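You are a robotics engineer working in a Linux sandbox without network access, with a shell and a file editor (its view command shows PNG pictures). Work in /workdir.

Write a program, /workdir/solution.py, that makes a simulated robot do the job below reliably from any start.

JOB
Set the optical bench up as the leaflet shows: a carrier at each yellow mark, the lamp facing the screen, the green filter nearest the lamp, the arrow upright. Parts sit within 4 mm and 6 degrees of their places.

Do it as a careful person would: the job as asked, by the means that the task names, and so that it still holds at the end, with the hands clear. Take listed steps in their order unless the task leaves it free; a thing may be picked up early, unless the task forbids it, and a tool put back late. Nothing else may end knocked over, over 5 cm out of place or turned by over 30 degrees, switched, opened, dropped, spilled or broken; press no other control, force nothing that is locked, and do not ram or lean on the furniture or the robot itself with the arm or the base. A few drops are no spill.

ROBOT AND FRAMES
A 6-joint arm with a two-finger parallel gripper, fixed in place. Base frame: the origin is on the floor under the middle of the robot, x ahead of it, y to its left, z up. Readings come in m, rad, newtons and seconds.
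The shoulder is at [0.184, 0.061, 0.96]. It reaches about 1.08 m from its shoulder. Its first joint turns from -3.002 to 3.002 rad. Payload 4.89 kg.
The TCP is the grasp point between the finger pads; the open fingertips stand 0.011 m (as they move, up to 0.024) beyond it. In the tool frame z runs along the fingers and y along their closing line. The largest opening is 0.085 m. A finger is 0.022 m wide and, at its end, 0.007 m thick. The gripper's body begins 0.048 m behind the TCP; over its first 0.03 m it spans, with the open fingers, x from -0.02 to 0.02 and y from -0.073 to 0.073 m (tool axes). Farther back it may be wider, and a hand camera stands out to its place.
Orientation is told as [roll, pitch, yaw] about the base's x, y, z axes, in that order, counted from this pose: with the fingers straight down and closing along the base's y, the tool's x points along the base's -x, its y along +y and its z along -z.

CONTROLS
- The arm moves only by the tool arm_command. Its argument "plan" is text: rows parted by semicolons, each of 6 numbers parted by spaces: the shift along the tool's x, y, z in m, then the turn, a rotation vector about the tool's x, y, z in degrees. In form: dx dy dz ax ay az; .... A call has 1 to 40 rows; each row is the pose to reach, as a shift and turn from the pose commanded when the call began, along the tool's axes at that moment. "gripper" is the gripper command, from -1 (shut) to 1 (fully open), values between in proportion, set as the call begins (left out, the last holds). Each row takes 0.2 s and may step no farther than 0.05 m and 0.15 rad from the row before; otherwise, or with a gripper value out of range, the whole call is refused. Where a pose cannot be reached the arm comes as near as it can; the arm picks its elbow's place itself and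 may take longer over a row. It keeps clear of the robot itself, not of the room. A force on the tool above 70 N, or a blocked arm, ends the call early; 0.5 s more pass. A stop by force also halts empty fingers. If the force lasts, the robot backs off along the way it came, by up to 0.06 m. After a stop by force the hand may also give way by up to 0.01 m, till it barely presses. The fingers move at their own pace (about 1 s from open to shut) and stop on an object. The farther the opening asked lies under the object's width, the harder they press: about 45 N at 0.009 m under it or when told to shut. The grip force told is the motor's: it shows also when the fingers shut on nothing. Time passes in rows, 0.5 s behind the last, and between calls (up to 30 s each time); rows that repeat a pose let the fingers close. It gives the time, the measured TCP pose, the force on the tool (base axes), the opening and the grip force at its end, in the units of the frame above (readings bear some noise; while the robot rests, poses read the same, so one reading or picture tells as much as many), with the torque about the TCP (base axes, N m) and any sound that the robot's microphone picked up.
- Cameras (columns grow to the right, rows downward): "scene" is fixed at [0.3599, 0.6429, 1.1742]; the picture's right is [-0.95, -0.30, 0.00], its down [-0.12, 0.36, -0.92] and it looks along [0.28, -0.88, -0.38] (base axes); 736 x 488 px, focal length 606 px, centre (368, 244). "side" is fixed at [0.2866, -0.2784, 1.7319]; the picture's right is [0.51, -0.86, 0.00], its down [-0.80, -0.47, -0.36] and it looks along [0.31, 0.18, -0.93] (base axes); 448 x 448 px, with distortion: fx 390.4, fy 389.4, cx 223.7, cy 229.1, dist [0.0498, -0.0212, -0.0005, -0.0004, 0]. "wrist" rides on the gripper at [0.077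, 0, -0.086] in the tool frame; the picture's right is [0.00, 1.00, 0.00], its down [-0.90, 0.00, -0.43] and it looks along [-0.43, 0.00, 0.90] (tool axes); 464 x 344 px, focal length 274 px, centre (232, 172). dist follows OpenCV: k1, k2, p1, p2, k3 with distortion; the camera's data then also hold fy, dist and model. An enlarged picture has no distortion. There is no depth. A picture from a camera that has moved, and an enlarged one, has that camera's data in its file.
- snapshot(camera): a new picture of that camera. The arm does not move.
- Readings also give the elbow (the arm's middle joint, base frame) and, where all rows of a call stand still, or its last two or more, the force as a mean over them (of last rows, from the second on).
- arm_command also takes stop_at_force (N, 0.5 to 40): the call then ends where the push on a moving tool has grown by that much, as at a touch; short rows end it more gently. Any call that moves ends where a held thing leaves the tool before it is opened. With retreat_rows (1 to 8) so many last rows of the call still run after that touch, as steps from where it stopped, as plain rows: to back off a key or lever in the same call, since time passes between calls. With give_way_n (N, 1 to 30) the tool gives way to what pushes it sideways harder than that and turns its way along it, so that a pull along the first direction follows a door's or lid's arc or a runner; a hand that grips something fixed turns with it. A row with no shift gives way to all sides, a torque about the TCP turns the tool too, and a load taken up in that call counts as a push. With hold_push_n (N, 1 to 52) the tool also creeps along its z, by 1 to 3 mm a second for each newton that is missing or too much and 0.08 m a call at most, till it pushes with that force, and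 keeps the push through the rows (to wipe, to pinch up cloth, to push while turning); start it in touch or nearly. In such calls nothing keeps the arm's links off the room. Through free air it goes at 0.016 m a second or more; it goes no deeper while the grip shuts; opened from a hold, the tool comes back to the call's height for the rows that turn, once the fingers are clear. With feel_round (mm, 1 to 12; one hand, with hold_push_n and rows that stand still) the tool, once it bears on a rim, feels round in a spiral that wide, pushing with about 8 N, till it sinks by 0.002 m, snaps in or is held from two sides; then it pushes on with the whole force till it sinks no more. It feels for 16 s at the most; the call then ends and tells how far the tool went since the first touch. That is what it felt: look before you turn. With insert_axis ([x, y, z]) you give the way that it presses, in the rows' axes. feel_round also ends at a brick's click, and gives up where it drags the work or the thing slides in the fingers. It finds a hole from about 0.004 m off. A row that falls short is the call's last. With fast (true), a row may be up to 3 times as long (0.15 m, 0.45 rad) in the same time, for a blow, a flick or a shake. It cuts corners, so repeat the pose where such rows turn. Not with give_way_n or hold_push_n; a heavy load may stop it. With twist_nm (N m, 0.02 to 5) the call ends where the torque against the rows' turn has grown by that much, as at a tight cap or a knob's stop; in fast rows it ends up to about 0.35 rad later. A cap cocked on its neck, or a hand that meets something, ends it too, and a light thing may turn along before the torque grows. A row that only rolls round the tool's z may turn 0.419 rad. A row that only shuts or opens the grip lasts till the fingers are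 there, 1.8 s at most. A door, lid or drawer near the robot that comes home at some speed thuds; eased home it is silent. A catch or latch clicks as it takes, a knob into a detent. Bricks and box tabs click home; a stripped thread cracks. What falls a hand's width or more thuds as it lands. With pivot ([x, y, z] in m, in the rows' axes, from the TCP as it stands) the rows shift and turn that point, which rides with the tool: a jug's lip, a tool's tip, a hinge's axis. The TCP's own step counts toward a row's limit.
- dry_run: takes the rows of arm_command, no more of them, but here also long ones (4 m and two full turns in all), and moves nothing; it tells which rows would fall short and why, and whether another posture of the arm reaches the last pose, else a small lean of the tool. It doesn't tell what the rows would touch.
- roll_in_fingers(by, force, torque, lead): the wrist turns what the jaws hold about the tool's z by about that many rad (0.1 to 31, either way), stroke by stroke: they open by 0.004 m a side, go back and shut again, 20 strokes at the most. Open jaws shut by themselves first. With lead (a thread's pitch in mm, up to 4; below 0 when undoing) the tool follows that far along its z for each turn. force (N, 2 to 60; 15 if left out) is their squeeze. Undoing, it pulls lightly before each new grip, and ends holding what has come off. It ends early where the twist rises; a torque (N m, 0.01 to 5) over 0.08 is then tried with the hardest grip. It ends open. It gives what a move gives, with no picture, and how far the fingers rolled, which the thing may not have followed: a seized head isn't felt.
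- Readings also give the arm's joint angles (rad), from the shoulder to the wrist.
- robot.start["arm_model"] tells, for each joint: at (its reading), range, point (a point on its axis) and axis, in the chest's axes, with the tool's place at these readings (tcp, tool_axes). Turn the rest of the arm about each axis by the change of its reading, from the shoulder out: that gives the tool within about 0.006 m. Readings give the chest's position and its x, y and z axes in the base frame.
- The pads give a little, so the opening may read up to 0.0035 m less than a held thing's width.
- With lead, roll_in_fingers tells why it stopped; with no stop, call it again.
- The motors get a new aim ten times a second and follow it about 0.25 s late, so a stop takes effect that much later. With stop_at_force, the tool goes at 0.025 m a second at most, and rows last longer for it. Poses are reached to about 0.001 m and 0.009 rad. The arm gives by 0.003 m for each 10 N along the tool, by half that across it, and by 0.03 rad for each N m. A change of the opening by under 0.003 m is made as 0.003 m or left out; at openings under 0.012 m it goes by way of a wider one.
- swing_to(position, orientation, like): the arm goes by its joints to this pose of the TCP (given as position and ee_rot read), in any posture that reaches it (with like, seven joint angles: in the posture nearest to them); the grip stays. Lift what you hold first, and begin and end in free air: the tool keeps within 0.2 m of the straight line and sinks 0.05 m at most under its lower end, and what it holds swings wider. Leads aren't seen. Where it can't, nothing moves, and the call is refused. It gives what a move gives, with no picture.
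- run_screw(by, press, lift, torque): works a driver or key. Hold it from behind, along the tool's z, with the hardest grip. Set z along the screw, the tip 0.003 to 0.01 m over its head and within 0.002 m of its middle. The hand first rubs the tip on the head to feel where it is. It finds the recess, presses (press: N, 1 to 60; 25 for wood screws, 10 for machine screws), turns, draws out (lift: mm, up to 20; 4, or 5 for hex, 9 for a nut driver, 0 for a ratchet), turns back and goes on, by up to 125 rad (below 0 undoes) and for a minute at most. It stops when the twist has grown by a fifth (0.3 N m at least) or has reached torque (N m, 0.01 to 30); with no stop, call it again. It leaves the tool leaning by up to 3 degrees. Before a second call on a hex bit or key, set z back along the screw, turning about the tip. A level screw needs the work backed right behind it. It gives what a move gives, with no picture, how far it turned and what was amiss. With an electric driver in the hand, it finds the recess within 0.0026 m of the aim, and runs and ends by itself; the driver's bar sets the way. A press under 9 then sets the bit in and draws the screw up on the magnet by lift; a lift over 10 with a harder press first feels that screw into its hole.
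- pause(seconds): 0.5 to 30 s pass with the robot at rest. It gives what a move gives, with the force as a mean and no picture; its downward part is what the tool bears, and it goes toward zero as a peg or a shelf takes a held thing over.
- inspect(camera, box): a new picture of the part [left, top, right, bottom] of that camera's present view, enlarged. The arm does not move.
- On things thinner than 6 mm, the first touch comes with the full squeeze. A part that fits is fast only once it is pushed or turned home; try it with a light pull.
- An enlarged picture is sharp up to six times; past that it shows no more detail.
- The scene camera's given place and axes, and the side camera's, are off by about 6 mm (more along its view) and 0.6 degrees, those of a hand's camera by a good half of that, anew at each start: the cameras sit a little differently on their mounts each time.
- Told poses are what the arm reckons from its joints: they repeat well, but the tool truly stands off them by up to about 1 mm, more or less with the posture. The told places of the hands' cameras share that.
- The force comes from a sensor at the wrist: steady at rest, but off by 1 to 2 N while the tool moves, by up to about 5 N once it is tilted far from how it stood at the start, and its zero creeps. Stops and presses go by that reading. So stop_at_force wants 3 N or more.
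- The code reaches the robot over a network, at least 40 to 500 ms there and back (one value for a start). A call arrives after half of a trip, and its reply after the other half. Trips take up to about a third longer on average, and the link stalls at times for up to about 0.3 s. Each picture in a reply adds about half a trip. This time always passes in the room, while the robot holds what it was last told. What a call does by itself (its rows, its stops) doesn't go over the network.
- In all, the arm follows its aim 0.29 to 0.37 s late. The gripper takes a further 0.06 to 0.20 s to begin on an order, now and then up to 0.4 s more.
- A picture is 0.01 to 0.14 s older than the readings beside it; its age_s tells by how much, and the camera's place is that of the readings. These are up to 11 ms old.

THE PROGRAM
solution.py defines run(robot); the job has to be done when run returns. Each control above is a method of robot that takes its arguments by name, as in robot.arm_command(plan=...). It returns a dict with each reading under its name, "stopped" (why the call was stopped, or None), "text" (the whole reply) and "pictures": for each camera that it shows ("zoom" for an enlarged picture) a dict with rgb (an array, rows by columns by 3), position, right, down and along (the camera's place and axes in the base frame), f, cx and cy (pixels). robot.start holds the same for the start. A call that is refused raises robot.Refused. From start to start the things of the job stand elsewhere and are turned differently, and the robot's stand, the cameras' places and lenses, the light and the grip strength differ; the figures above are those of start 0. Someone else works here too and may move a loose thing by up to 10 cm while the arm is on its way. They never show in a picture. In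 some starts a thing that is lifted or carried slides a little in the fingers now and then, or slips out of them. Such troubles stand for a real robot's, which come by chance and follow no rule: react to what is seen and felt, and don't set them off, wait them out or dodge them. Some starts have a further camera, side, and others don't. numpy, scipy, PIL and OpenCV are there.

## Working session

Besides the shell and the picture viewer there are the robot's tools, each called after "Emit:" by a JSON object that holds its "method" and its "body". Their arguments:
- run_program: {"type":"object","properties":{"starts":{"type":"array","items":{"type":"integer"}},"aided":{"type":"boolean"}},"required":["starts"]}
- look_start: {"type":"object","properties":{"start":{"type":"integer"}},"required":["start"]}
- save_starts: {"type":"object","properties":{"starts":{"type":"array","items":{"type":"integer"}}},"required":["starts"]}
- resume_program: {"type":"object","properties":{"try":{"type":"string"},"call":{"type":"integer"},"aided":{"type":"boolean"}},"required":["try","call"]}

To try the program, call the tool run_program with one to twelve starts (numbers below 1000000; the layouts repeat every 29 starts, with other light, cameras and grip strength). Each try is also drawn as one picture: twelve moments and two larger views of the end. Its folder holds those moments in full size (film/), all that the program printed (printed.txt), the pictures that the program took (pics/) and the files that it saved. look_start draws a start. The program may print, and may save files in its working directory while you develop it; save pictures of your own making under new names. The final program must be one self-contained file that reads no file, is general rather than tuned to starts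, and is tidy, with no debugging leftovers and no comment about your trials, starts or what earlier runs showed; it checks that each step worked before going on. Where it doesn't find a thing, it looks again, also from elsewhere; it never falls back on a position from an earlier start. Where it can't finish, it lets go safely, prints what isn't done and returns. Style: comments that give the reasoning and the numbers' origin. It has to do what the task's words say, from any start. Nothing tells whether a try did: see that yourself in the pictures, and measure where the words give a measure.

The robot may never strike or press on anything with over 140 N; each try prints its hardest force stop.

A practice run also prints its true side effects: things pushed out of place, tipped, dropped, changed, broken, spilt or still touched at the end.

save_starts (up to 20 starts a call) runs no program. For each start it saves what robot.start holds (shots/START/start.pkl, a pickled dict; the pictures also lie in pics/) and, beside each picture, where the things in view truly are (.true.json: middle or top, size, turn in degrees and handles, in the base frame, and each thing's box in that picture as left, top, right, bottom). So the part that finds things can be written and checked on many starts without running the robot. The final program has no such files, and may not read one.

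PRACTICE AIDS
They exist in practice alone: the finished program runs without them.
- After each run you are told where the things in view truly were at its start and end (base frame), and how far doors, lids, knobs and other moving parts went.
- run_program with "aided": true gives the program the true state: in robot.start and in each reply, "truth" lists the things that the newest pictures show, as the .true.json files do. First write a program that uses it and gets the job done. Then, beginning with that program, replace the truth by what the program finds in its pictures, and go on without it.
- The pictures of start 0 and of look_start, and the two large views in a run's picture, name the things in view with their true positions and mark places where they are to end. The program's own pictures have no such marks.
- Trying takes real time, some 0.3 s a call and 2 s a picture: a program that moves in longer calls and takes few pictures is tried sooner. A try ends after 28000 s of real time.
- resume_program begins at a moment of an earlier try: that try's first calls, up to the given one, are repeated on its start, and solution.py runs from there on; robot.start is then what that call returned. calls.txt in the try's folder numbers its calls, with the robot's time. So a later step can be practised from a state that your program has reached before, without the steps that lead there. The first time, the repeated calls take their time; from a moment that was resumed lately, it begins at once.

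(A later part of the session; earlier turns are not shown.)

```bash
cd /workdir; cat src/h_scene.py
```

```text
# ---------------------------------------------------------------- what stands where

# The part of the room that the arm can reach, ahead of the robot.
REACH_X, REACH_Y = (0.25, 1.15), (-0.85, 0.65)
RAIL_X = np.arange(-360, 360, 0.5)      # mm along the rail, to well beyond its ends


class Scene:
    """The table and the things on it, as far as they have been seen."""

    def __init__(self):
        self.things = kit()
        self.rng = np.random.default_rng(0)
        self.height = self.top = self.bare = self.marks = None

    def __getitem__(self, name):
        return self.things[name]

    def others(self, *but):
        return [t for t in self.things.values() if t.pose is not None and t not in but]

    def solids(self, *but):
        return [t.solid for t in self.others(*but)]

    def find_table(self, views, height=None):
        """The table's height is that at which the views agree best on what is table top;
        its outline is the hull of the large patches of that colour."""
        def shares(height, step):
            cells = grid(np.arange(*REACH_X, step), np.arange(*REACH_Y, step), [height])[:, :, 0]
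            share, count = vote(views, cells.reshape(-1, 3), "table")
            return cells, share.reshape(cells.shape[:2]), count.reshape(cells.shape[:2])

        def discord(height):
            _, share, count = shares(height, 6 * MM)
            return np.sum(share * (1 - share) * (count > 1)) / (np.sum(share * (count > 1)) + 1)

        if height is None:
            height = min(np.arange(0.56, 0.92, 0.02), key=discord)
            height = min(height + np.arange(-15, 16, 3) * MM, key=discord)
        cells, share, _ = shares(height, 5 * MM)
        labels, _ = ndimage.label(ndimage.binary_opening(share > 0.7, iterations=3))
        sizes = np.bincount(labels.ravel())
        patches = (labels > 0) & (sizes[labels] > 0.05 * sizes[1:].max())
        self.height, self.top = height, ConvexHull(cells[patches][:, :2]).equations
        room = ndimage.distance_transform_edt(patches) * 5 * MM
        self.bare = cells[::4, ::4][room[::4, ::4] > 0.04]

    def off_table(self, points):
        """How far points lie outside the table's outline."""
        return (points[..., :2] @ self.top[:, :2].T + self.top[:, 2]).max(-1)

    def find_rail(self, views):
        """The rail is where five yellow patches, each the size of a mark, lie on a line."""
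        step = 2 * MM
        cells = grid(np.arange(*REACH_X, step), np.arange(*REACH_Y, step), [self.height + 0.018])
        share, _ = vote(views, cells.reshape(-1, 3), "yellow")
        labels, n = ndimage.label(share.reshape(cells.shape[:2]) > 0.4)
        patches = [cells[labels == k + 1][:, 0] for k in range(n)]
        spots = np.array([p.mean(0) for p in patches if 500 < len(p) * (step / MM)**2 < 1800])
        guesses = []
        for a, b in itertools.permutations(spots, 2):
            along = unit(b - a)
            row = spots[np.linalg.norm(np.cross(spots - a, along), axis=1) < 6 * MM]
            places = np.sort((row - a) @ along)
            if len(row) == 5 and np.ptp(places) < min(0.47, np.linalg.norm(b - a) + MM):
                R = np.column_stack([along, np.cross(Z, along), Z])
                # The scale lies 29 mm beside the ridge, with all marks within the ridge's ends.
                guesses += [(pose(R, a + R @ [x, 0.029, -0.018]), (places - x) / MM)
                            for x in np.arange(places[-1] - 0.235, places[0] + 0.235, 3 * MM)]
        if not guesses:
            return False
        plain = rail_shape([1000])
        sketches = [Sketch(view, spots.mean(0), []) for view in views]
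        scores = likeness(plain, np.array([T[:3, :3] for T, _ in guesses]),
                          np.array([apply(T, plain.middle) for T, _ in guesses]), sketches, 2.5)
        T, marks = guesses[scores.argmax()]
        rail = self.things.setdefault("rail", Thing("rail", plain, "white", two_faced=False))
        rail.shape = rail_shape(marks)
        rail.pose, _ = refine(rail.shape, T, views, [], (8, 8, 15, 0.1, 0.1, 1),
                              blurs=(8, 6, 5, 4, 3, 2))
        # Its long edges say nothing of where it ends: there the dark feet stick out beside
        # the plate, and the table begins.
        feet = self.along_rail(views, (34, 38, 42), 10, "dark")
        table = self.along_rail(views, (-30, -15, 0, 15), 14, "table")

        def endings(middle):
            out = np.abs(RAIL_X - middle)
            return ((feet - table)[(out > 222) & (out < 248)].mean()
                    + (table - feet)[(out > 258) & (out < 284)].mean())

        rail.pose = rail.pose @ pose(p=max(np.arange(-70, 70), key=endings) * MM * X)
        if not self.read_marks(views):
            return False
        rail.pose, _ = refine(rail.shape, rail.pose, views, [], (8, 8, 8, 0.1, 0.1, 1),
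                              blurs=(4, 3, 2, 1.5))
        return True

    def along_rail(self, views, ys, z, colour):
        """How much of a colour shows at each RAIL_X, on a strip given in the rail's frame."""
        strip = apply(self["rail"].pose, grid(RAIL_X, ys, [z]).reshape(-1, 3) * MM)
        return vote(views, strip, colour)[0].reshape(len(RAIL_X), -1).mean(1)

    def read_marks(self, views):
        """Measure the middles of the yellow marks along the rail."""
        yellow = self.along_rail(views, np.arange(-40, -17, 2), 18, "yellow") > 0.3
        labels, n = ndimage.label(ndimage.binary_closing(yellow, iterations=8) & (abs(RAIL_X) < 250))
        runs = [RAIL_X[labels == k + 1] for k in range(n)]
        marks = [run.mean() for run in runs if np.ptp(run) > 25]
        if len(marks) == 5:
            self.marks = np.array(marks) * MM
            self["rail"].shape = rail_shape(marks)
        return len(marks) == 5

    def patches(self, thing, views, around, reach):
        """Clouds of points in the air that the views show in the thing's colour and that no
        other thing accounts for; all over the table, or within reach of a point."""
        step, others = 6 * MM, self.others(thing)
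        spans = [REACH_X, REACH_Y] if around is None else around[:2, None] + [-reach, reach]
        cells = grid(*(np.arange(*span, step) for span in spans),
                     self.height + np.arange(2, 170 if thing.pinches else 40, 8) * MM)
        points = cells.reshape(-1, 3)
        hiders = [t.solid for t in others if t.pinches and around is not None]
        share, count = vote(views, points, thing.colour, hiders)
        k = np.flatnonzero((share > 0.6) & (count >= min(2, len(views))))
        k = k[self.off_table(points[k]) < 0.01]
        for other in others:
            alike = other.shape.skin[np.isin(other.shape.colours, thing.alike)]
            if len(alike) and len(k):
                local = apply(inv(other.pose), points[k])
                k = k[(KDTree(alike).query(local)[0] > 8 * MM) & (other.shape.gap(local) > 0)]
        mask = np.zeros(len(points), bool)
        mask[k] = True
        labels, _ = ndimage.label(mask.reshape(cells.shape[:3]), np.ones((3, 3, 3)))
        sizes = np.bincount(labels.ravel())[1:]
        return [cells[labels == k + 1] for k in np.argsort(-sizes)[:10] if sizes[k] >= 5]

    def guesses(self, thing, clouds, at_rest, n):
        """For each cloud, n orientations and middles that put the thing's colour into it: at
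        rest on the table, or else in any orientation and at any height."""
        shape, rng = thing.shape, self.rng
        painted = shape.skin[(shape.colours == thing.colour) & (shape.skin[:, 2] < 0.09)]
        anchor, corners = painted.mean(0) - shape.middle, shape.corners - shape.middle
        for cloud in clouds:
            if not at_rest:
                R = Rotation.random(n, rng).as_matrix()
                some = (rng.choice(painted, n) - shape.middle)[..., None]
                middle = rng.choice(cloud, n) - (R @ some)[..., 0]
                middle[:, 2] = np.maximum(middle[:, 2], self.height - (R[:, 2] @ corners.T).min(1))
                yield R, middle
                continue
            R = Rotation.from_euler("z", rng.random((n, 1)) * 2 * np.pi).as_matrix()
            R = R @ rng.choice(thing.rests, n)
            heights = self.height - (R[:, 2] @ corners.T).min(1) + R[:, 2] @ anchor
            # A cloud is drawn out towards the cameras, so only its slice at that height counts.
            near = np.exp(-0.5 * ((heights[:, None] - cloud[::3, 2]) / 0.008)**2) + 1e-12
            centres = near @ cloud[::3] / near.sum(1, keepdims=True)
            some = cloud[::3][(near * rng.random(near.shape)).argmax(1)]
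            places = centres + (some - centres) * rng.random((n, 1))**2
            yield R, np.c_[places[:, :2], heights] - R @ anchor

    def seats(self, thing):
        """The poses in which a part could stand in a hole or slot of another thing."""
        return [holder.pose @ pose(turn(Z, yaw), np.array(seat) * MM)
                for holder in self.others(thing) for seat in holder.seats.get(thing.foot, ())
                for yaw in ((0, 90, 180, 270)[:4 // len(thing.twins)] if thing.foot == "post" else (0,))]

    def plausibility(self, thing, T, views):
        """From 1 down to 0 for a pose that is mostly hidden, since its few edges match too
        easily; and halved if it rests on nothing, or sinks into wood or rail beside a seat."""
        shape, others = thing.shape, self.others(thing)
        points = apply(T, shape.probes[::len(shape.probes) // 40])
        shown = 1 - np.mean([hidden(points, v.camera[:3, 3], self.solids(thing)) for v in views])
        gaps = np.array([separation(shape, T, t.shape, t.pose) for t in others])
        flat = (thing.rests[:, 2] @ T[2, :3]).max() > 0.97
        borne = flat and bottom(shape, T) < self.height + 0.004 or any(gaps < 0.003)
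        seated = any(distance(T, seat) < 0.008 for seat in self.seats(thing))
        sunk = thing.pinches and not seated and any(gaps[[not t.pinches for t in others]] < -0.005)
        return min(1, shown / 0.45) * (1 if borne and not sunk else 0.5)

    def find(self, thing, views, around=None, but_not=(), reach=0.075):
        """Search the views for a thing, all over the table or within reach of a point, `but_not`
        near some points. Returns its likeliest pose and a score; true finds score 0.25 to 0.9."""
        shape, solids = thing.shape, self.solids(thing)
        near = np.array([0.7, 0, self.height]) if around is None else around

        def covers(eye):
            """Nearer parts may hide this one, and what others show of its colour is no evidence."""
            depth = np.inf if around is None else np.linalg.norm(around - eye)
            return [([p for p in t.shape.pieces if p.colour in thing.alike or t.pinches
                      and np.linalg.norm(apply(t.pose, p.middle) - eye) < depth], t.pose)
                    for t in self.others(thing)]

        sketches = [Sketch(view, near, covers(view.camera[:3, 3])) for view in views]

        def rate(poses, blur):
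            return likeness(shape, np.array([T[:3, :3] for T in poses]),
                            np.array([apply(T, shape.middle) for T in poses]), sketches, blur)

        def allowed(point):
            return all(np.linalg.norm(point - other) > 0.035 for other in but_not)

        def judged(T, play, favour):
            if thing.upended is not None and T[2, 2] < -0.1:
                T = T @ thing.upended
            T, quality = refine(shape, T, views, solids, play, blurs=(2, 1.3, 0.8, 0.5))
            favour *= self.plausibility(thing, T, views) * allowed(apply(T, shape.middle))
            # Bare steel mirrors what is round it, so a wrong colour says little against it.
            return T, favour * quality * np.sqrt(rate([T], 1)[0] + 0.12 * (thing.colour == "bare"))

        # A seat hides some of a part's colour, and is where it most likely is.
        seats = [T for T in self.seats(thing) if self.is_vacant(thing, T)
                 and (around is None or np.linalg.norm(apply(T, shape.middle) - around) < reach)]
        found = [(None, 0) if thing.pose is None else judged(thing.pose, thing.play, 1.1)]
        if seats:
            found += [judged(seats[k], SEATED, 1.3) for k in np.argsort(-rate(seats, 2))[:3]]
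        clouds = self.patches(thing, views, around, reach) if max(s for _, s in found) < 0.45 else []
        clouds = [cloud for cloud in clouds if allowed(cloud.mean(0))]
        bred = []
        for at_rest in (True, False)[:bool(clouds) * (1 + bool(thing.pinches))]:
            n = 1000 if at_rest else 2000 if around is None else 40000 // len(clouds)
            R, middle = map(np.vstack, zip(*bred, *self.guesses(thing, clouds, at_rest, n)))
            bred.append(search(shape, R, middle, sketches, self.height, at_rest, self.rng))
            poses = [pose(R, middle - R @ shape.middle) for R, middle in zip(*bred[-1])]
            found += [judged(T, thing.play, 1 if at_rest else 0.75 if around is None else 0.9)
                      for T in poses if not self.overlaps(thing, T)]
        best = max(found, key=lambda fit: fit[1])[0]
        if best is not None and thing.lookalikes:
            poses = [best @ change for change in thing.lookalikes]
            found += [judged(poses[k], thing.play, 1) for k in np.argsort(-rate(poses, 1.5))[:3]]
        return max(found, key=lambda fit: fit[1])

    def confirms(self, thing, views):
        """Whether the views still show a thing's edges at its pose."""
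        play = (1, 1, 1, 1, 1, 1) if thing.pinches else LEVEL
        return refine(thing.shape, thing.pose, views, self.solids(thing), play, blurs=(1.5, 1))[1] > 0.3

    def overlaps(self, thing, T):
        """Whether over a third of a thing would lie inside or just on others in this pose."""
        points = apply(T, thing.shape.skin[::5])
        return any(np.mean(t.shape.gap(apply(inv(t.pose), points)) < 0) > 0.35
                   for t in self.others(thing))

    def is_vacant(self, thing, T):
        return all(np.linalg.norm(t.middle - apply(T, thing.shape.middle)) > 0.014
                   for t in self.others(thing) if t.pinches)

    def locate(self, thing, views, but_not=()):
        """Search the whole table for a thing, and harder round its trace: what falls may come
        to lie anyhow. The search is one of chance, and what never gets a closer look is given
        more rounds of it."""
        thing.pose = None
        for _ in range(1 if thing.pinches else 4):
            thing.pose, score = self.find(thing, views, but_not=but_not)
            if score > 0.36:
                break
        if thing.trace is not None and score < 0.5:
            far, thing.pose = thing.pose, None
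            near, likelier = self.find(thing, views, thing.trace, but_not, reach=0.15)
            thing.pose, score = max((far, score), (near, 1.3 * likelier), key=lambda fit: fit[1])
        if score < 0.15:
            thing.pose = None

    def take_stock(self, views, but_not=None):
        """Check each thing against an overview, and search for those that have gone.
        `but_not` gives for some things the points near which they are known not to be."""
        if not self.confirms(self["rail"], views):
            self.find_rail(views)
        for thing in self.others(self["rail"]):
            if not self.confirms(thing, views):
                thing.pose = None
        for thing in self.things.values():
            if thing.pose is None:
                self.locate(thing, views, (but_not or {}).get(thing, ()))

    def in_jaws(self, part, grip, expected, view):
        """A held part's pose in a view, how well it fits, and whether the part has slid from
        where it is expected. Between flat pads it can only slide, and turn about the closing
        line; a round part may roll as well."""
        shape, solids = part.shape, self.solids(part)
        jaws = pose(view.tool[:3, :3], apply(expected, grip.point))
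        T, quality = refine(shape, expected, [view], solids, (0.4, 0.4, 0.4, 0.4, 0.5, 0.5), jaws,
                            blurs=(0.8, 0.5, 0.35, 0.25))
        shifts = np.arange(-16, 17, 2) * MM
        slips = grid(shifts, [0], shifts, [0], np.radians(np.arange(-30, 31, 3)), [0]).reshape(-1, 6)
        turns = jaws[:3, :3] @ Rotation.from_rotvec(slips[:, 3:]).as_matrix() @ jaws[:3, :3].T
        R = turns @ expected[:3, :3]
        middle = apply(jaws, slips[:, :3]) + turns @ (apply(expected, shape.middle) - jaws[:3, 3])
        sketch = Sketch(view, jaws[:3, 3], [])
        edge, edges, _, _ = sketch.tally(shape, R, middle, 1.5)
        # Shiny parts lose their colour from so near, so edges alone also pick some guesses.
        best = {k for scores in (edge / (edges + 0.2), likeness(shape, R, middle, [sketch], 1.5))
                for k in distinct(R, middle, scores, 4, 0.004, 7)}
        seeds = [expected] + [pose(R[k], middle[k] - R[k] @ shape.middle) for k in best]
        if shape.round.any():
            seeds += [expected @ roll for roll in part.lookalikes[:2] + part.lookalikes[-2:]]

        def merit(fit):
            """The farther a slide, the more evidence it takes."""
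            moved = np.linalg.norm(apply(fit[0], grip.point) - jaws[:3, 3])
            return fit[1] - 0.015 - 2 * moved - 0.001 * angle(fit[0], expected)

        other = max((refine(shape, seed, [view], solids, (2, 0.6, 2, 2, 3, 2), jaws,
                            blurs=(2, 1.3, 0.8, 0.5, 0.35, 0.25)) for seed in seeds), key=merit)
        return (*other, True) if merit(other) > quality else (T, quality, False)
```

```bash
cd /workdir; cat src/f_parts.py src/g_search.py
```

```text
# ---------------------------------------------------------------- the things of the job
# All sizes are in mm, measured on enlarged pictures. They are the sizes that a camera sees,
# which rounded edges make about 0.15 mm smaller a side than the solids.

def square(half, z, x=0):
    return [(x - half, -half, z), (x + half, -half, z), (x + half, half, z), (x - half, half, z)]


def post(top):
    """The square steel post of a mounted part. Its tapered tip is the part's origin."""
    return Piece(square(3, 0) + square(5, 3) + square(5, top))


@functools.lru_cache(maxsize=None)
def carrier_shape():
    pieces = [block(17.85, (s * 12.55, s * 19.85), (0, 12), "dark") for s in (1, -1)]
    pieces += [block(17.85, 19.85, (12, 19.9), "dark"), block(10.8, 10.8, (19.9, 43.75), "dark")]
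    lines = outline(square(5.6, 43.75), Z)
    for s, x in itertools.product((1, -1), (0.83, -0.83)):      # the white index line
        lines += outline([(x, s * 10.8, 19.9), (x, s * 19.85, 19.9)], Z, False)
        lines += outline([(x, s * 19.85, 3), (x, s * 19.85, 19.9)], s * Y, False)
    return Shape(pieces, lines)


def frame_shape(half_width, half_depth, grooves, colour):
    """A bar on a post, and two uprights with grooves 4 mm wide."""
    pieces = [post(34.1), block(half_width, half_depth, (34.1, 39.85), colour)]
    walls = [-half_depth] + [y + side for y in grooves for side in (-2, 2)] + [half_depth]
    for s in (1, -1):
        lip, back = s * (half_width - 8.2), s * (half_width - 3.8)
        pieces.append(block((back, s * half_width), half_depth, (39.85, 77.9), colour))
        pieces += [block((lip, back), wall, (39.85, 77.9), colour)
                   for wall in zip(walls[::2], walls[1::2])]
    return Shape(pieces)


def lens_shape():
    ring = drum([(26.9, -6), (27.9, -5), (27.9, 5), (26.9, 6)], 65, "yellow")
    lines = outline(circle(20.9, 6, 65), Y) + outline(circle(20.9, -6, 65), -Y)
    return Shape([post(38), ring], lines, paint=lambda p, colour:
                 np.where(np.hypot(p[:, 0], p[:, 2] - 65) < 21, "", colour))


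def lamp_shape():
    """The lamp shines along its +y."""
    pieces = [post(45), drum([(18, -30), (21, -27), (21, 22)], 65, "red"),
              drum([(22.3, 22), (22.3, 31.5), (21.7, 32)], 65, "dark")]
    ribs = [(a, b, unit(((a + b) / 2 - 0.065 * Z) * [1, 0, 1]))
            for y in (-14.5, -24) for a, b, _ in outline(circle(21.3, y, 65), None)]
    return Shape(pieces, outline(circle(18, 32, 65), Y) + ribs, paint=lambda p, colour:
                 np.where((p[:, 1] > 31.9) & (np.hypot(p[:, 0], p[:, 2] - 65) < 18), "", colour))


def slide_shape(half_width, height, colour, figure=(), paint=None):
    """A plate 3 mm thick, with a figure (x, z) on both faces."""
    lines = [edge for s in (1, -1) if len(figure)
             for edge in outline([(x, s * 1.45, z) for x, z in figure], s * Y)]
    return Shape([block(half_width, 1.45, (0, height), colour)], lines, paint)


def arrow_shape():
    figure = [(0, 43.5), (13, 27), (4.2, 27), (4.2, 8), (-4.2, 8), (-4.2, 27), (-13, 27)]
    return slide_shape(24.9, 56, "dark", figure, lambda p, colour:
                       np.where((np.abs(p[:, 0]) < 11) & (np.abs(p[:, 2] - 25) < 17), "", colour))


def rail_shape(marks):
    """The rail's origin is on the table under the ridge; its scale runs along +x."""
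    ridge = [(x, s * y, z) for x in (-250, 250) for s in (1, -1)
             for y, z in ((12, 18), (12, 31.4), (9.6, 34))]
    pieces = [block(254.6, (-45.5, 29.4), (10, 18), "white"), Piece(ridge, "white")]
    pieces += [block((s * 220.4, s * 249.5), (-53.4, 45.3), (3, 10), "dark") for s in (1, -1)]
    lines = [edge for mark in marks for s in (1, -1)
             for edge in outline([(mark + s * 18, y, 18) for y in (-44.5, -13)], Z, False)]

    def paint(p, colour):
        marked = (np.abs(p[:, :1] - marks).min(1) < 18) & (p[:, 1] < -13) & (p[:, 2] > 17.9)
        return np.where(marked, "yellow", colour)

    return Shape(pieces, lines, paint, 3 * MM)


def wood_shape(half_length, half_width, height, holes=()):
    lines = [edge for x in holes for edge in outline(square(5.75, height, x), Z)]
    return Shape([block(half_length, half_width, (0, height), "wood")], lines, step=3 * MM)


def leaflet_shape():
    """An A3 board that leans back by 28 degrees, towards its +y; its origin is its foot."""
    return Shape([Piece(block(210, (0, 3), (0, 297)).corners / MM @ turn(X, -28).T, "white")],
                 step=6 * MM)


def resting(shape):
    """Orientations in which a shape lies firmly on a table: the faces of its hull that have
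    its centre of volume at least 3.5 mm inside them."""
    hull = Piece(shape.corners / MM)
    centre = np.average([p.middle for p in shape.pieces], 0, [p.hull.volume for p in shape.pieces])
    found = []
    for plane in hull.planes:
        R = Rotation.align_vectors([-Z], [plane[:3]])[0].as_matrix()
        foot = centre - (plane[:3] @ centre + plane[3]) * plane[:3]
        firm = hull.gap(foot + 3.5 * MM * np.array([X, -X, Y, -Y]) @ R).max() < 0.1 * MM
        if firm and all(R[2] @ other[2] < 0.95 for other in found):
            found.append(R)
    return found


# How far a fit may stray from its first guess: 3 x mm, then 3 x degrees.
FREE, SEATED, LEVEL = (4, 4, 4, 6, 6, 6), (2, 2, 0.7, 2, 2, 3), (3, 3, 0.3, 0.05, 0.05, 2)


class Thing:
    """A thing on the table. `colour` is what it is searched by. A pinch (rank, axis, point,
    width) is a way to hold it: the jaws close along the axis on that width round that point,
    and rank 0 is the surest. Things without pinches stay where they are. `foot` names what it
    stands on, and `seats` lists for each kind of foot where this thing takes one.
    `lookalikes` are turns of it that change little in a picture, and `upended` is the turn,
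    if any, that swaps its top and foot and changes nothing."""

    def __init__(self, name, shape, colour, pinches=(), foot=None, seats=None, lookalikes=(),
                 two_faced=True, upended=None):
        self.name, self.shape, self.colour = name, shape, colour
        self.alike = [colour] + ["white"] * (colour == "bare")      # what may pass for its colour
        self.pinches = [(rank, axis, np.array(point) * MM, width * MM)
                        for rank, axis, point, width in pinches]
        self.foot, self.seats = foot, seats or {}
        self.lookalikes, self.upended = lookalikes, upended
        self.twins = [np.eye(4), pose(turn(Z, 180))][:1 + two_faced]
        self.rests = np.array(resting(shape) if pinches else [np.eye(3)])
        self.play = FREE if pinches else LEVEL
        self.pose = None
        self.trace = None       # a point near which it was last known to be

    @property
    def middle(self):
        return apply(self.pose, self.shape.middle)

    @property
    def solid(self):
        return self.shape.pieces, self.pose


def rolls(height, step):
    """Turns about a level axis through a part's faces, every `step` degrees."""
    axis = pose(p=(0, 0, height * MM))
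    return [axis @ pose(turn(Y, a)) @ inv(axis) for a in range(step, 360, step)]


def carrier(number):
    pinches = [(0, Y, (0, 0, 34), 22), (1, X, (0, 0, 34), 22),
               (2, X, (0, 0, 16), 36), (3, Y, (0, 0, 12), 40)]
    return Thing(f"carrier {number}", carrier_shape(), "dark", pinches, "channel",
                 {"post": [(0, 0, 22)]}, [pose(turn(Z, 90))])


# Frames and slides are best held by their side edges: held by their faces, they are edge-on
# to the hand camera, which then cannot tell whether they have slid.

BY_THE_POST = [(rank, axis, (0, 0, z), 10) for rank, z in ((5.5, 27), (6, 20), (7, 10))
               for axis in (X, Y)]


def frame(name, half_width, half_depth, grooves, colour):
    width, depth, upright = 2 * half_width + 0.3, 2 * half_depth + 0.3, half_width - 4
    pinches = [(0, X, (0, 0, 58), width), (1, X, (0, 0, 68), width)] if width < 80 else []
    pinches += [(5, Y, (0, 0, 37), depth)] + BY_THE_POST
    for x in upright, -upright:
        pinches += [(1.5, X, (x, 0, 60), 8.5), (4, Z, (x, 0, 56), 44), (6, Y, (x, 0, 62), depth),
                    (7, Y, (x, 0, 40), depth)]
    pinches += [(6, Z, (x, 0, 37), 6) for x in (20, -20) if width > 80]
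    return Thing(name, frame_shape(half_width, half_depth, grooves, colour), colour, pinches,
                 "post", {"plate": [(0, y, 40) for y in grooves]})


def slide(name, shape, colour):
    width, _, height = np.ptp(shape.corners, axis=0) / MM
    pinches = [(0, X, (0, 0, height - 7), width + 0.2), (3, X, (0, 0, height / 2), width + 0.2),
               (3, Z, (0, 0, height / 2), height), (4, X, (0, 0, 7), width + 0.2)]
    pinches += [(4.5, X, (0, 0, z), width + 0.2) for z in (17, height - 18)]
    pinches += [(4.5, Z, (x, 0, height / 2), height) for x in (11 - width / 2, width / 2 - 11)]
    pinches += [(6, Y, (x, 0, z), 3) for x in (8 - width / 2, width / 2 - 8) for z in (8, height - 8)]
    turns = rolls(height / 2, 90)
    return Thing(name, shape, colour, pinches, "plate", lookalikes=turns,
                 upended=None if shape.drawn.any() else turns[1])


def holder(name, half_length, holes):
    return Thing(name, wood_shape(half_length, 27.8, 23.8, holes), "wood",
                 seats={"post": [(x, 0, 5) for x in holes]})


def kit():
    """Everything that stands on the table besides the rail, in the order in which it is
    searched: where a small thing could pass for part of a large one, the large one is first."""
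    def across(rank, width):
        return [(rank + abs(a) / 25, turn(Y, a) @ X, (0, 0, 65), width)
                for a in (0, 30, -30, 60, -60)]

    rim = [(5, Y, 65 * Z + turn(Y, a) @ (23 * Z), 12) for a in range(-135, 136, 45)]
    things = [
        Thing("leaflet", leaflet_shape(), "white", two_faced=False),
        # The rack looks the same from both ends, but its slots do not: both ways are listed.
        Thing("rack", wood_shape(170, 26, 17), "wood",
              seats={"plate": [(x, 0, 3) for x in (-135, -55, -40, 40, 55, 135)]}),
        holder("long holder", 124.8, (-90.4, 0, 90.4)),
        holder("short holder", 89.8, (-56, 56)),
        slide("arrow", arrow_shape(), "dark"),
        slide("screen", slide_shape(40, 60, "white"), "white"),
        slide("filter", slide_shape(24.9, 56, "green"), "green"),
        slide("aperture", slide_shape(24.95, 56, "bare", circle(6, 0, 25, 16)[:, ::2]), "bare"),
        frame("single frame", 29.35, 5.9, [0], "blue"),
        Thing("lens", lens_shape(), "yellow", across(0, 56) + rim + BY_THE_POST, "post",
              lookalikes=rolls(65, 8)),
        frame("double frame", 29.4, 13.85, [-9.2, 9.2], "yellow"),
        Thing("lamp", lamp_shape(), "red",
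              [(0, Y, (0, 1, 65), 62), (1.5, Y, (0, 0, 28), 10), (2, X, (0, 0, 28), 10),
               (5, Z, (0, -17, 65), 42.4)] + across(2, 42.4) + BY_THE_POST[2:],
              "post", lookalikes=rolls(65, 8), two_faced=False),
        frame("wide frame", 44.3, 5.9, [0], "dark")] + [carrier(n + 1) for n in range(5)]
    return {thing.name: thing for thing in things}


# ---------------------------------------------------------------- searching for a shape

def sphere(n):
    """Directions spread evenly over the sphere."""
    z, a = 1 - (2 * np.arange(n) + 1) / n, np.arange(n) * np.pi * (3 - np.sqrt(5))
    return np.column_stack([np.sqrt(1 - z**2) * np.cos(a), np.sqrt(1 - z**2) * np.sin(a), z])


SIDES = sphere(160)


def spread(weights, n):
    """n indices, drawn evenly in proportion to the weights."""
    total = np.cumsum(weights + 1e-9)
    return np.searchsorted(total, (np.arange(n) + 0.5) / n * total[-1])


EDGES, FACES, HALO = 48, 32, 20          # how many points of each sort stand for a shape


@functools.lru_cache(maxsize=None)
def aspects(shape):
    """What shows of a shape from each of the SIDES: points of its edges, of its coloured faces
    and of a halo just outside those; the edges' directions; the other points' colours; and
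    the coloured area, against its mean over all sides."""
    painted = shape.colours != ""
    numbers = np.array([list(COLOURS).index(c) if c else 0 for c in shape.colours])
    nearest = KDTree(shape.skin).query(shape.points)[1]
    own, rows = [(shape.pieces, np.eye(4))], []
    for side in SIDES:
        eye = shape.middle + 2 * side
        k, sure = shape.showing(eye)
        length = np.linalg.norm(np.cross(shape.along[k], side), axis=1)
        edges = k[spread(sure * length, EDGES)]
        area = np.maximum(shape.normals @ side, 0) * painted
        area[area > 0] *= ~hidden(shape.skin[area > 0] + 0.4 * MM * side, eye, own)
        faces = spread(area, FACES)
        beside = shape.points[k] + 4 * MM * shape.outward(k, side)
        clear = (sure == 1) & painted[nearest[k]] & ~hidden(beside - side, eye, own)
        halo = spread(length * clear, HALO)
        points = np.vstack([shape.points[edges], shape.skin[faces], beside[halo]])
        rows.append((np.float32(points - shape.middle), np.float32(shape.along[edges]),
                     numbers[np.r_[faces, nearest[k[halo]]]], area.sum()))
    points, along, colours, area = map(np.array, zip(*rows))
    return points, along, colours, area / area.mean()


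class Sketch:
    """A view cut down to about 1.3 mm a pixel, for judging thousands of poses at once: its
    colours, and the distance to the nearest edge in each of eight directions."""

    def __init__(self, view, near, solids):
        self.camera = view.camera
        depth = np.linalg.norm(near - self.camera[:3, 3])
        scale = min(1.0, depth / view.f / (1.3 * MM))
        self.f, self.centre = view.f * scale, (view.centre + 0.5) * scale - 0.5

        def small(image):
            return cv2.resize(np.float32(image), None, fx=scale, fy=scale,
                              interpolation=cv2.INTER_AREA)

        self.open = small(view.uncovered(solids)) > 0.99
        self.open[[0, -1]] = self.open[:, [0, -1]] = False
        self.colours = np.array([cv2.GaussianBlur(small(m), (0, 0), 0.8)
                                 for m in view.masks.values()])
        shade = cv2.GaussianBlur(np.log(small(view.rgb) + 40), (0, 0), 0.7)
        dx, dy = (cv2.Sobel(shade, -1, i, 1 - i, scale=1000 / 8) for i in (1, 0))
        edge = cv2.Canny(dx.astype(np.int16), dy.astype(np.int16), 20, 35, L2gradient=True) > 0
        doubled = np.sum((dy - 1j * dx)**2, 2)          # twice the angle of the edge's run
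        self.gaps = np.array([cv2.distanceTransform(
            np.uint8(~edge | (np.abs(np.angle(doubled * np.exp(-2j * a))) > np.pi / 4)),
            cv2.DIST_L2, 3) for a in np.arange(8) * np.pi / 8]).clip(0, 99)

    def tally(self, shape, R, middle, blur):
        """For each pose: the share of its edges that match and that are in view, and the
        area that has the right colour (less the halo's) and that is in view."""
        points, along, colours, area = aspects(shape)
        tallies = np.zeros((4, len(R)))
        ahead = apply(inv(self.camera), middle)
        margin = shape.radius * self.f
        pixels = ahead[:, :2] * self.f + ahead[:, 2:] * self.centre       # times their depth
        k = ((pixels > -margin) & (pixels < ahead[:, 2:] * self.open.shape[::-1] + margin)).all(1)
        R, middle, ahead = R[k], middle[k], ahead[k]
        side = (np.einsum("nij,ni->nj", R, self.camera[:3, 3] - middle) @ SIDES.T).argmax(1)
        into = np.float32(self.camera[:3, :3].T @ R).transpose(0, 2, 1)
        local = points[side] @ into + np.float32(ahead)[:, None]
        flat = local[..., :2] / np.maximum(local[..., 2:], 0.01)
        u, v = (np.clip(flat[..., k] * self.f + self.centre[k] + 0.5, 0,
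                        self.open.shape[1 - k] - 1).astype(int) for k in (0, 1))
        run = along[side] @ into
        run = run[..., :2] - flat[:, :EDGES] * run[..., 2:]
        way = np.rint(np.arctan2(run[..., 1], run[..., 0]) * 8 / np.pi).astype(int) % 8
        seen = self.open[v, u]
        gaps = self.gaps[way, v[:, :EDGES], u[:, :EDGES]]
        edge = np.exp(-0.5 * (gaps / blur)**2) * seen[:, :EDGES]
        colour = self.colours[colours[side], v[:, EDGES:], u[:, EDGES:]] * seen[:, EDGES:]
        colour = colour[:, :FACES].mean(1) - 0.7 * colour[:, FACES:].mean(1)
        tallies[:, k] = [edge.mean(1), seen[:, :EDGES].mean(1), area[side] * colour,
                         area[side] * seen[:, EDGES:EDGES + FACES].mean(1)]
        return tallies


def likeness(shape, R, middle, sketches, blur):
    """How well poses match the sketches, from 0 to about 1. A part of one more view is
    counted as missed, so a pose that is barely in view, or only edge-on, scores low."""
    batches = [slice(k, k + 4000) for k in range(0, len(R), 4000)]      # to spare memory
    edge, edges, colour, area = np.hstack(
        [sum(s.tally(shape, R[k], middle[k], blur) for s in sketches) for k in batches])
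    return np.maximum(colour / (area + 0.7), 0.01) * (0.3 + edge / (edges + 0.3))


def distinct(R, middle, scores, n, apart, degrees):
    """Indices of the n best poses that differ from each other in place or in turn."""
    chosen, scores = [], scores.copy()
    while len(chosen) < n and scores.max() >= 0:
        best = scores.argmax()
        chosen.append(best)
        turned = np.einsum("nij,ij->n", R, R[best]) < 1 + 2 * np.cos(np.radians(degrees))
        scores[~turned & (np.linalg.norm(middle - middle[best], axis=1) < apart)] = -1
    return chosen


def search(shape, R, middle, sketches, floor, level, rng):
    """Breed the best poses from first guesses: each round keeps fewer of them and shakes them
    less. A `level` shape only slides and turns on the table, and none sinks below `floor`."""
    corners = shape.corners[ConvexHull(shape.corners).vertices] - shape.middle
    free = np.array([1, 1, 0, 0, 0, 1] if level else [1, 1, 0.7, 0.7, 0.7, 1])
    for shake, blur, keep in [(7, 4, 60), (5, 3, 50), (4, 2.5, 30), (3, 2, 20), (2, 1.5, 12),
                              (1.5, 1.2, 8), (1, 1, 6)]:
        scores = likeness(shape, R, middle, sketches, blur)
        best = distinct(R, middle, scores, keep, 0.015, 25)
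        parents = np.repeat(best, 900 // len(best))
        noise = rng.normal(size=(len(parents), 6)) * free * shake * MM
        noise *= rng.random(noise.shape) < 0.5
        noise[::900 // len(best)] = 0
        R = Rotation.from_rotvec(noise[:, 3:] * 1.5 / shape.radius).as_matrix() @ R[parents]
        middle = middle[parents] + noise[:, :3]
        if level:       # only its ends tell where a long thing lies lengthwise
            middle += R[:, :, 0] * (1, 1, 0) * rng.permutation(noise[:, :1]) * (shape.radius / 0.03 - 1)
        else:
            middle[:, 2] = np.maximum(middle[:, 2], floor - (R[:, 2] @ corners.T).min(1))
    scores = likeness(shape, R, middle, sketches, 1)
    best = distinct(R, middle, scores, 3, 0.015, 25)
    return R[best], middle[best]


def vote(views, points, colour, solids=()):
    """The share of the views that show the colour at each of the points, and how many views
    show each point at all. A view has no say against a point that the solids may hide."""
    total, count = np.zeros((2, len(points)))
    for view in views:
        u, v = np.clip(view.project(points)[0] + 0.5, 0, view.size - 1).astype(int).T
        has = view.masks[colour] * view.uncovered()
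        total += has[v, u]
        count += np.maximum(has, view.uncovered(solids))[v, u]
    return total / np.maximum(count, 1), count


def grid(*axes):
    return np.stack(np.meshgrid(*axes, indexing="ij"), -1)
```

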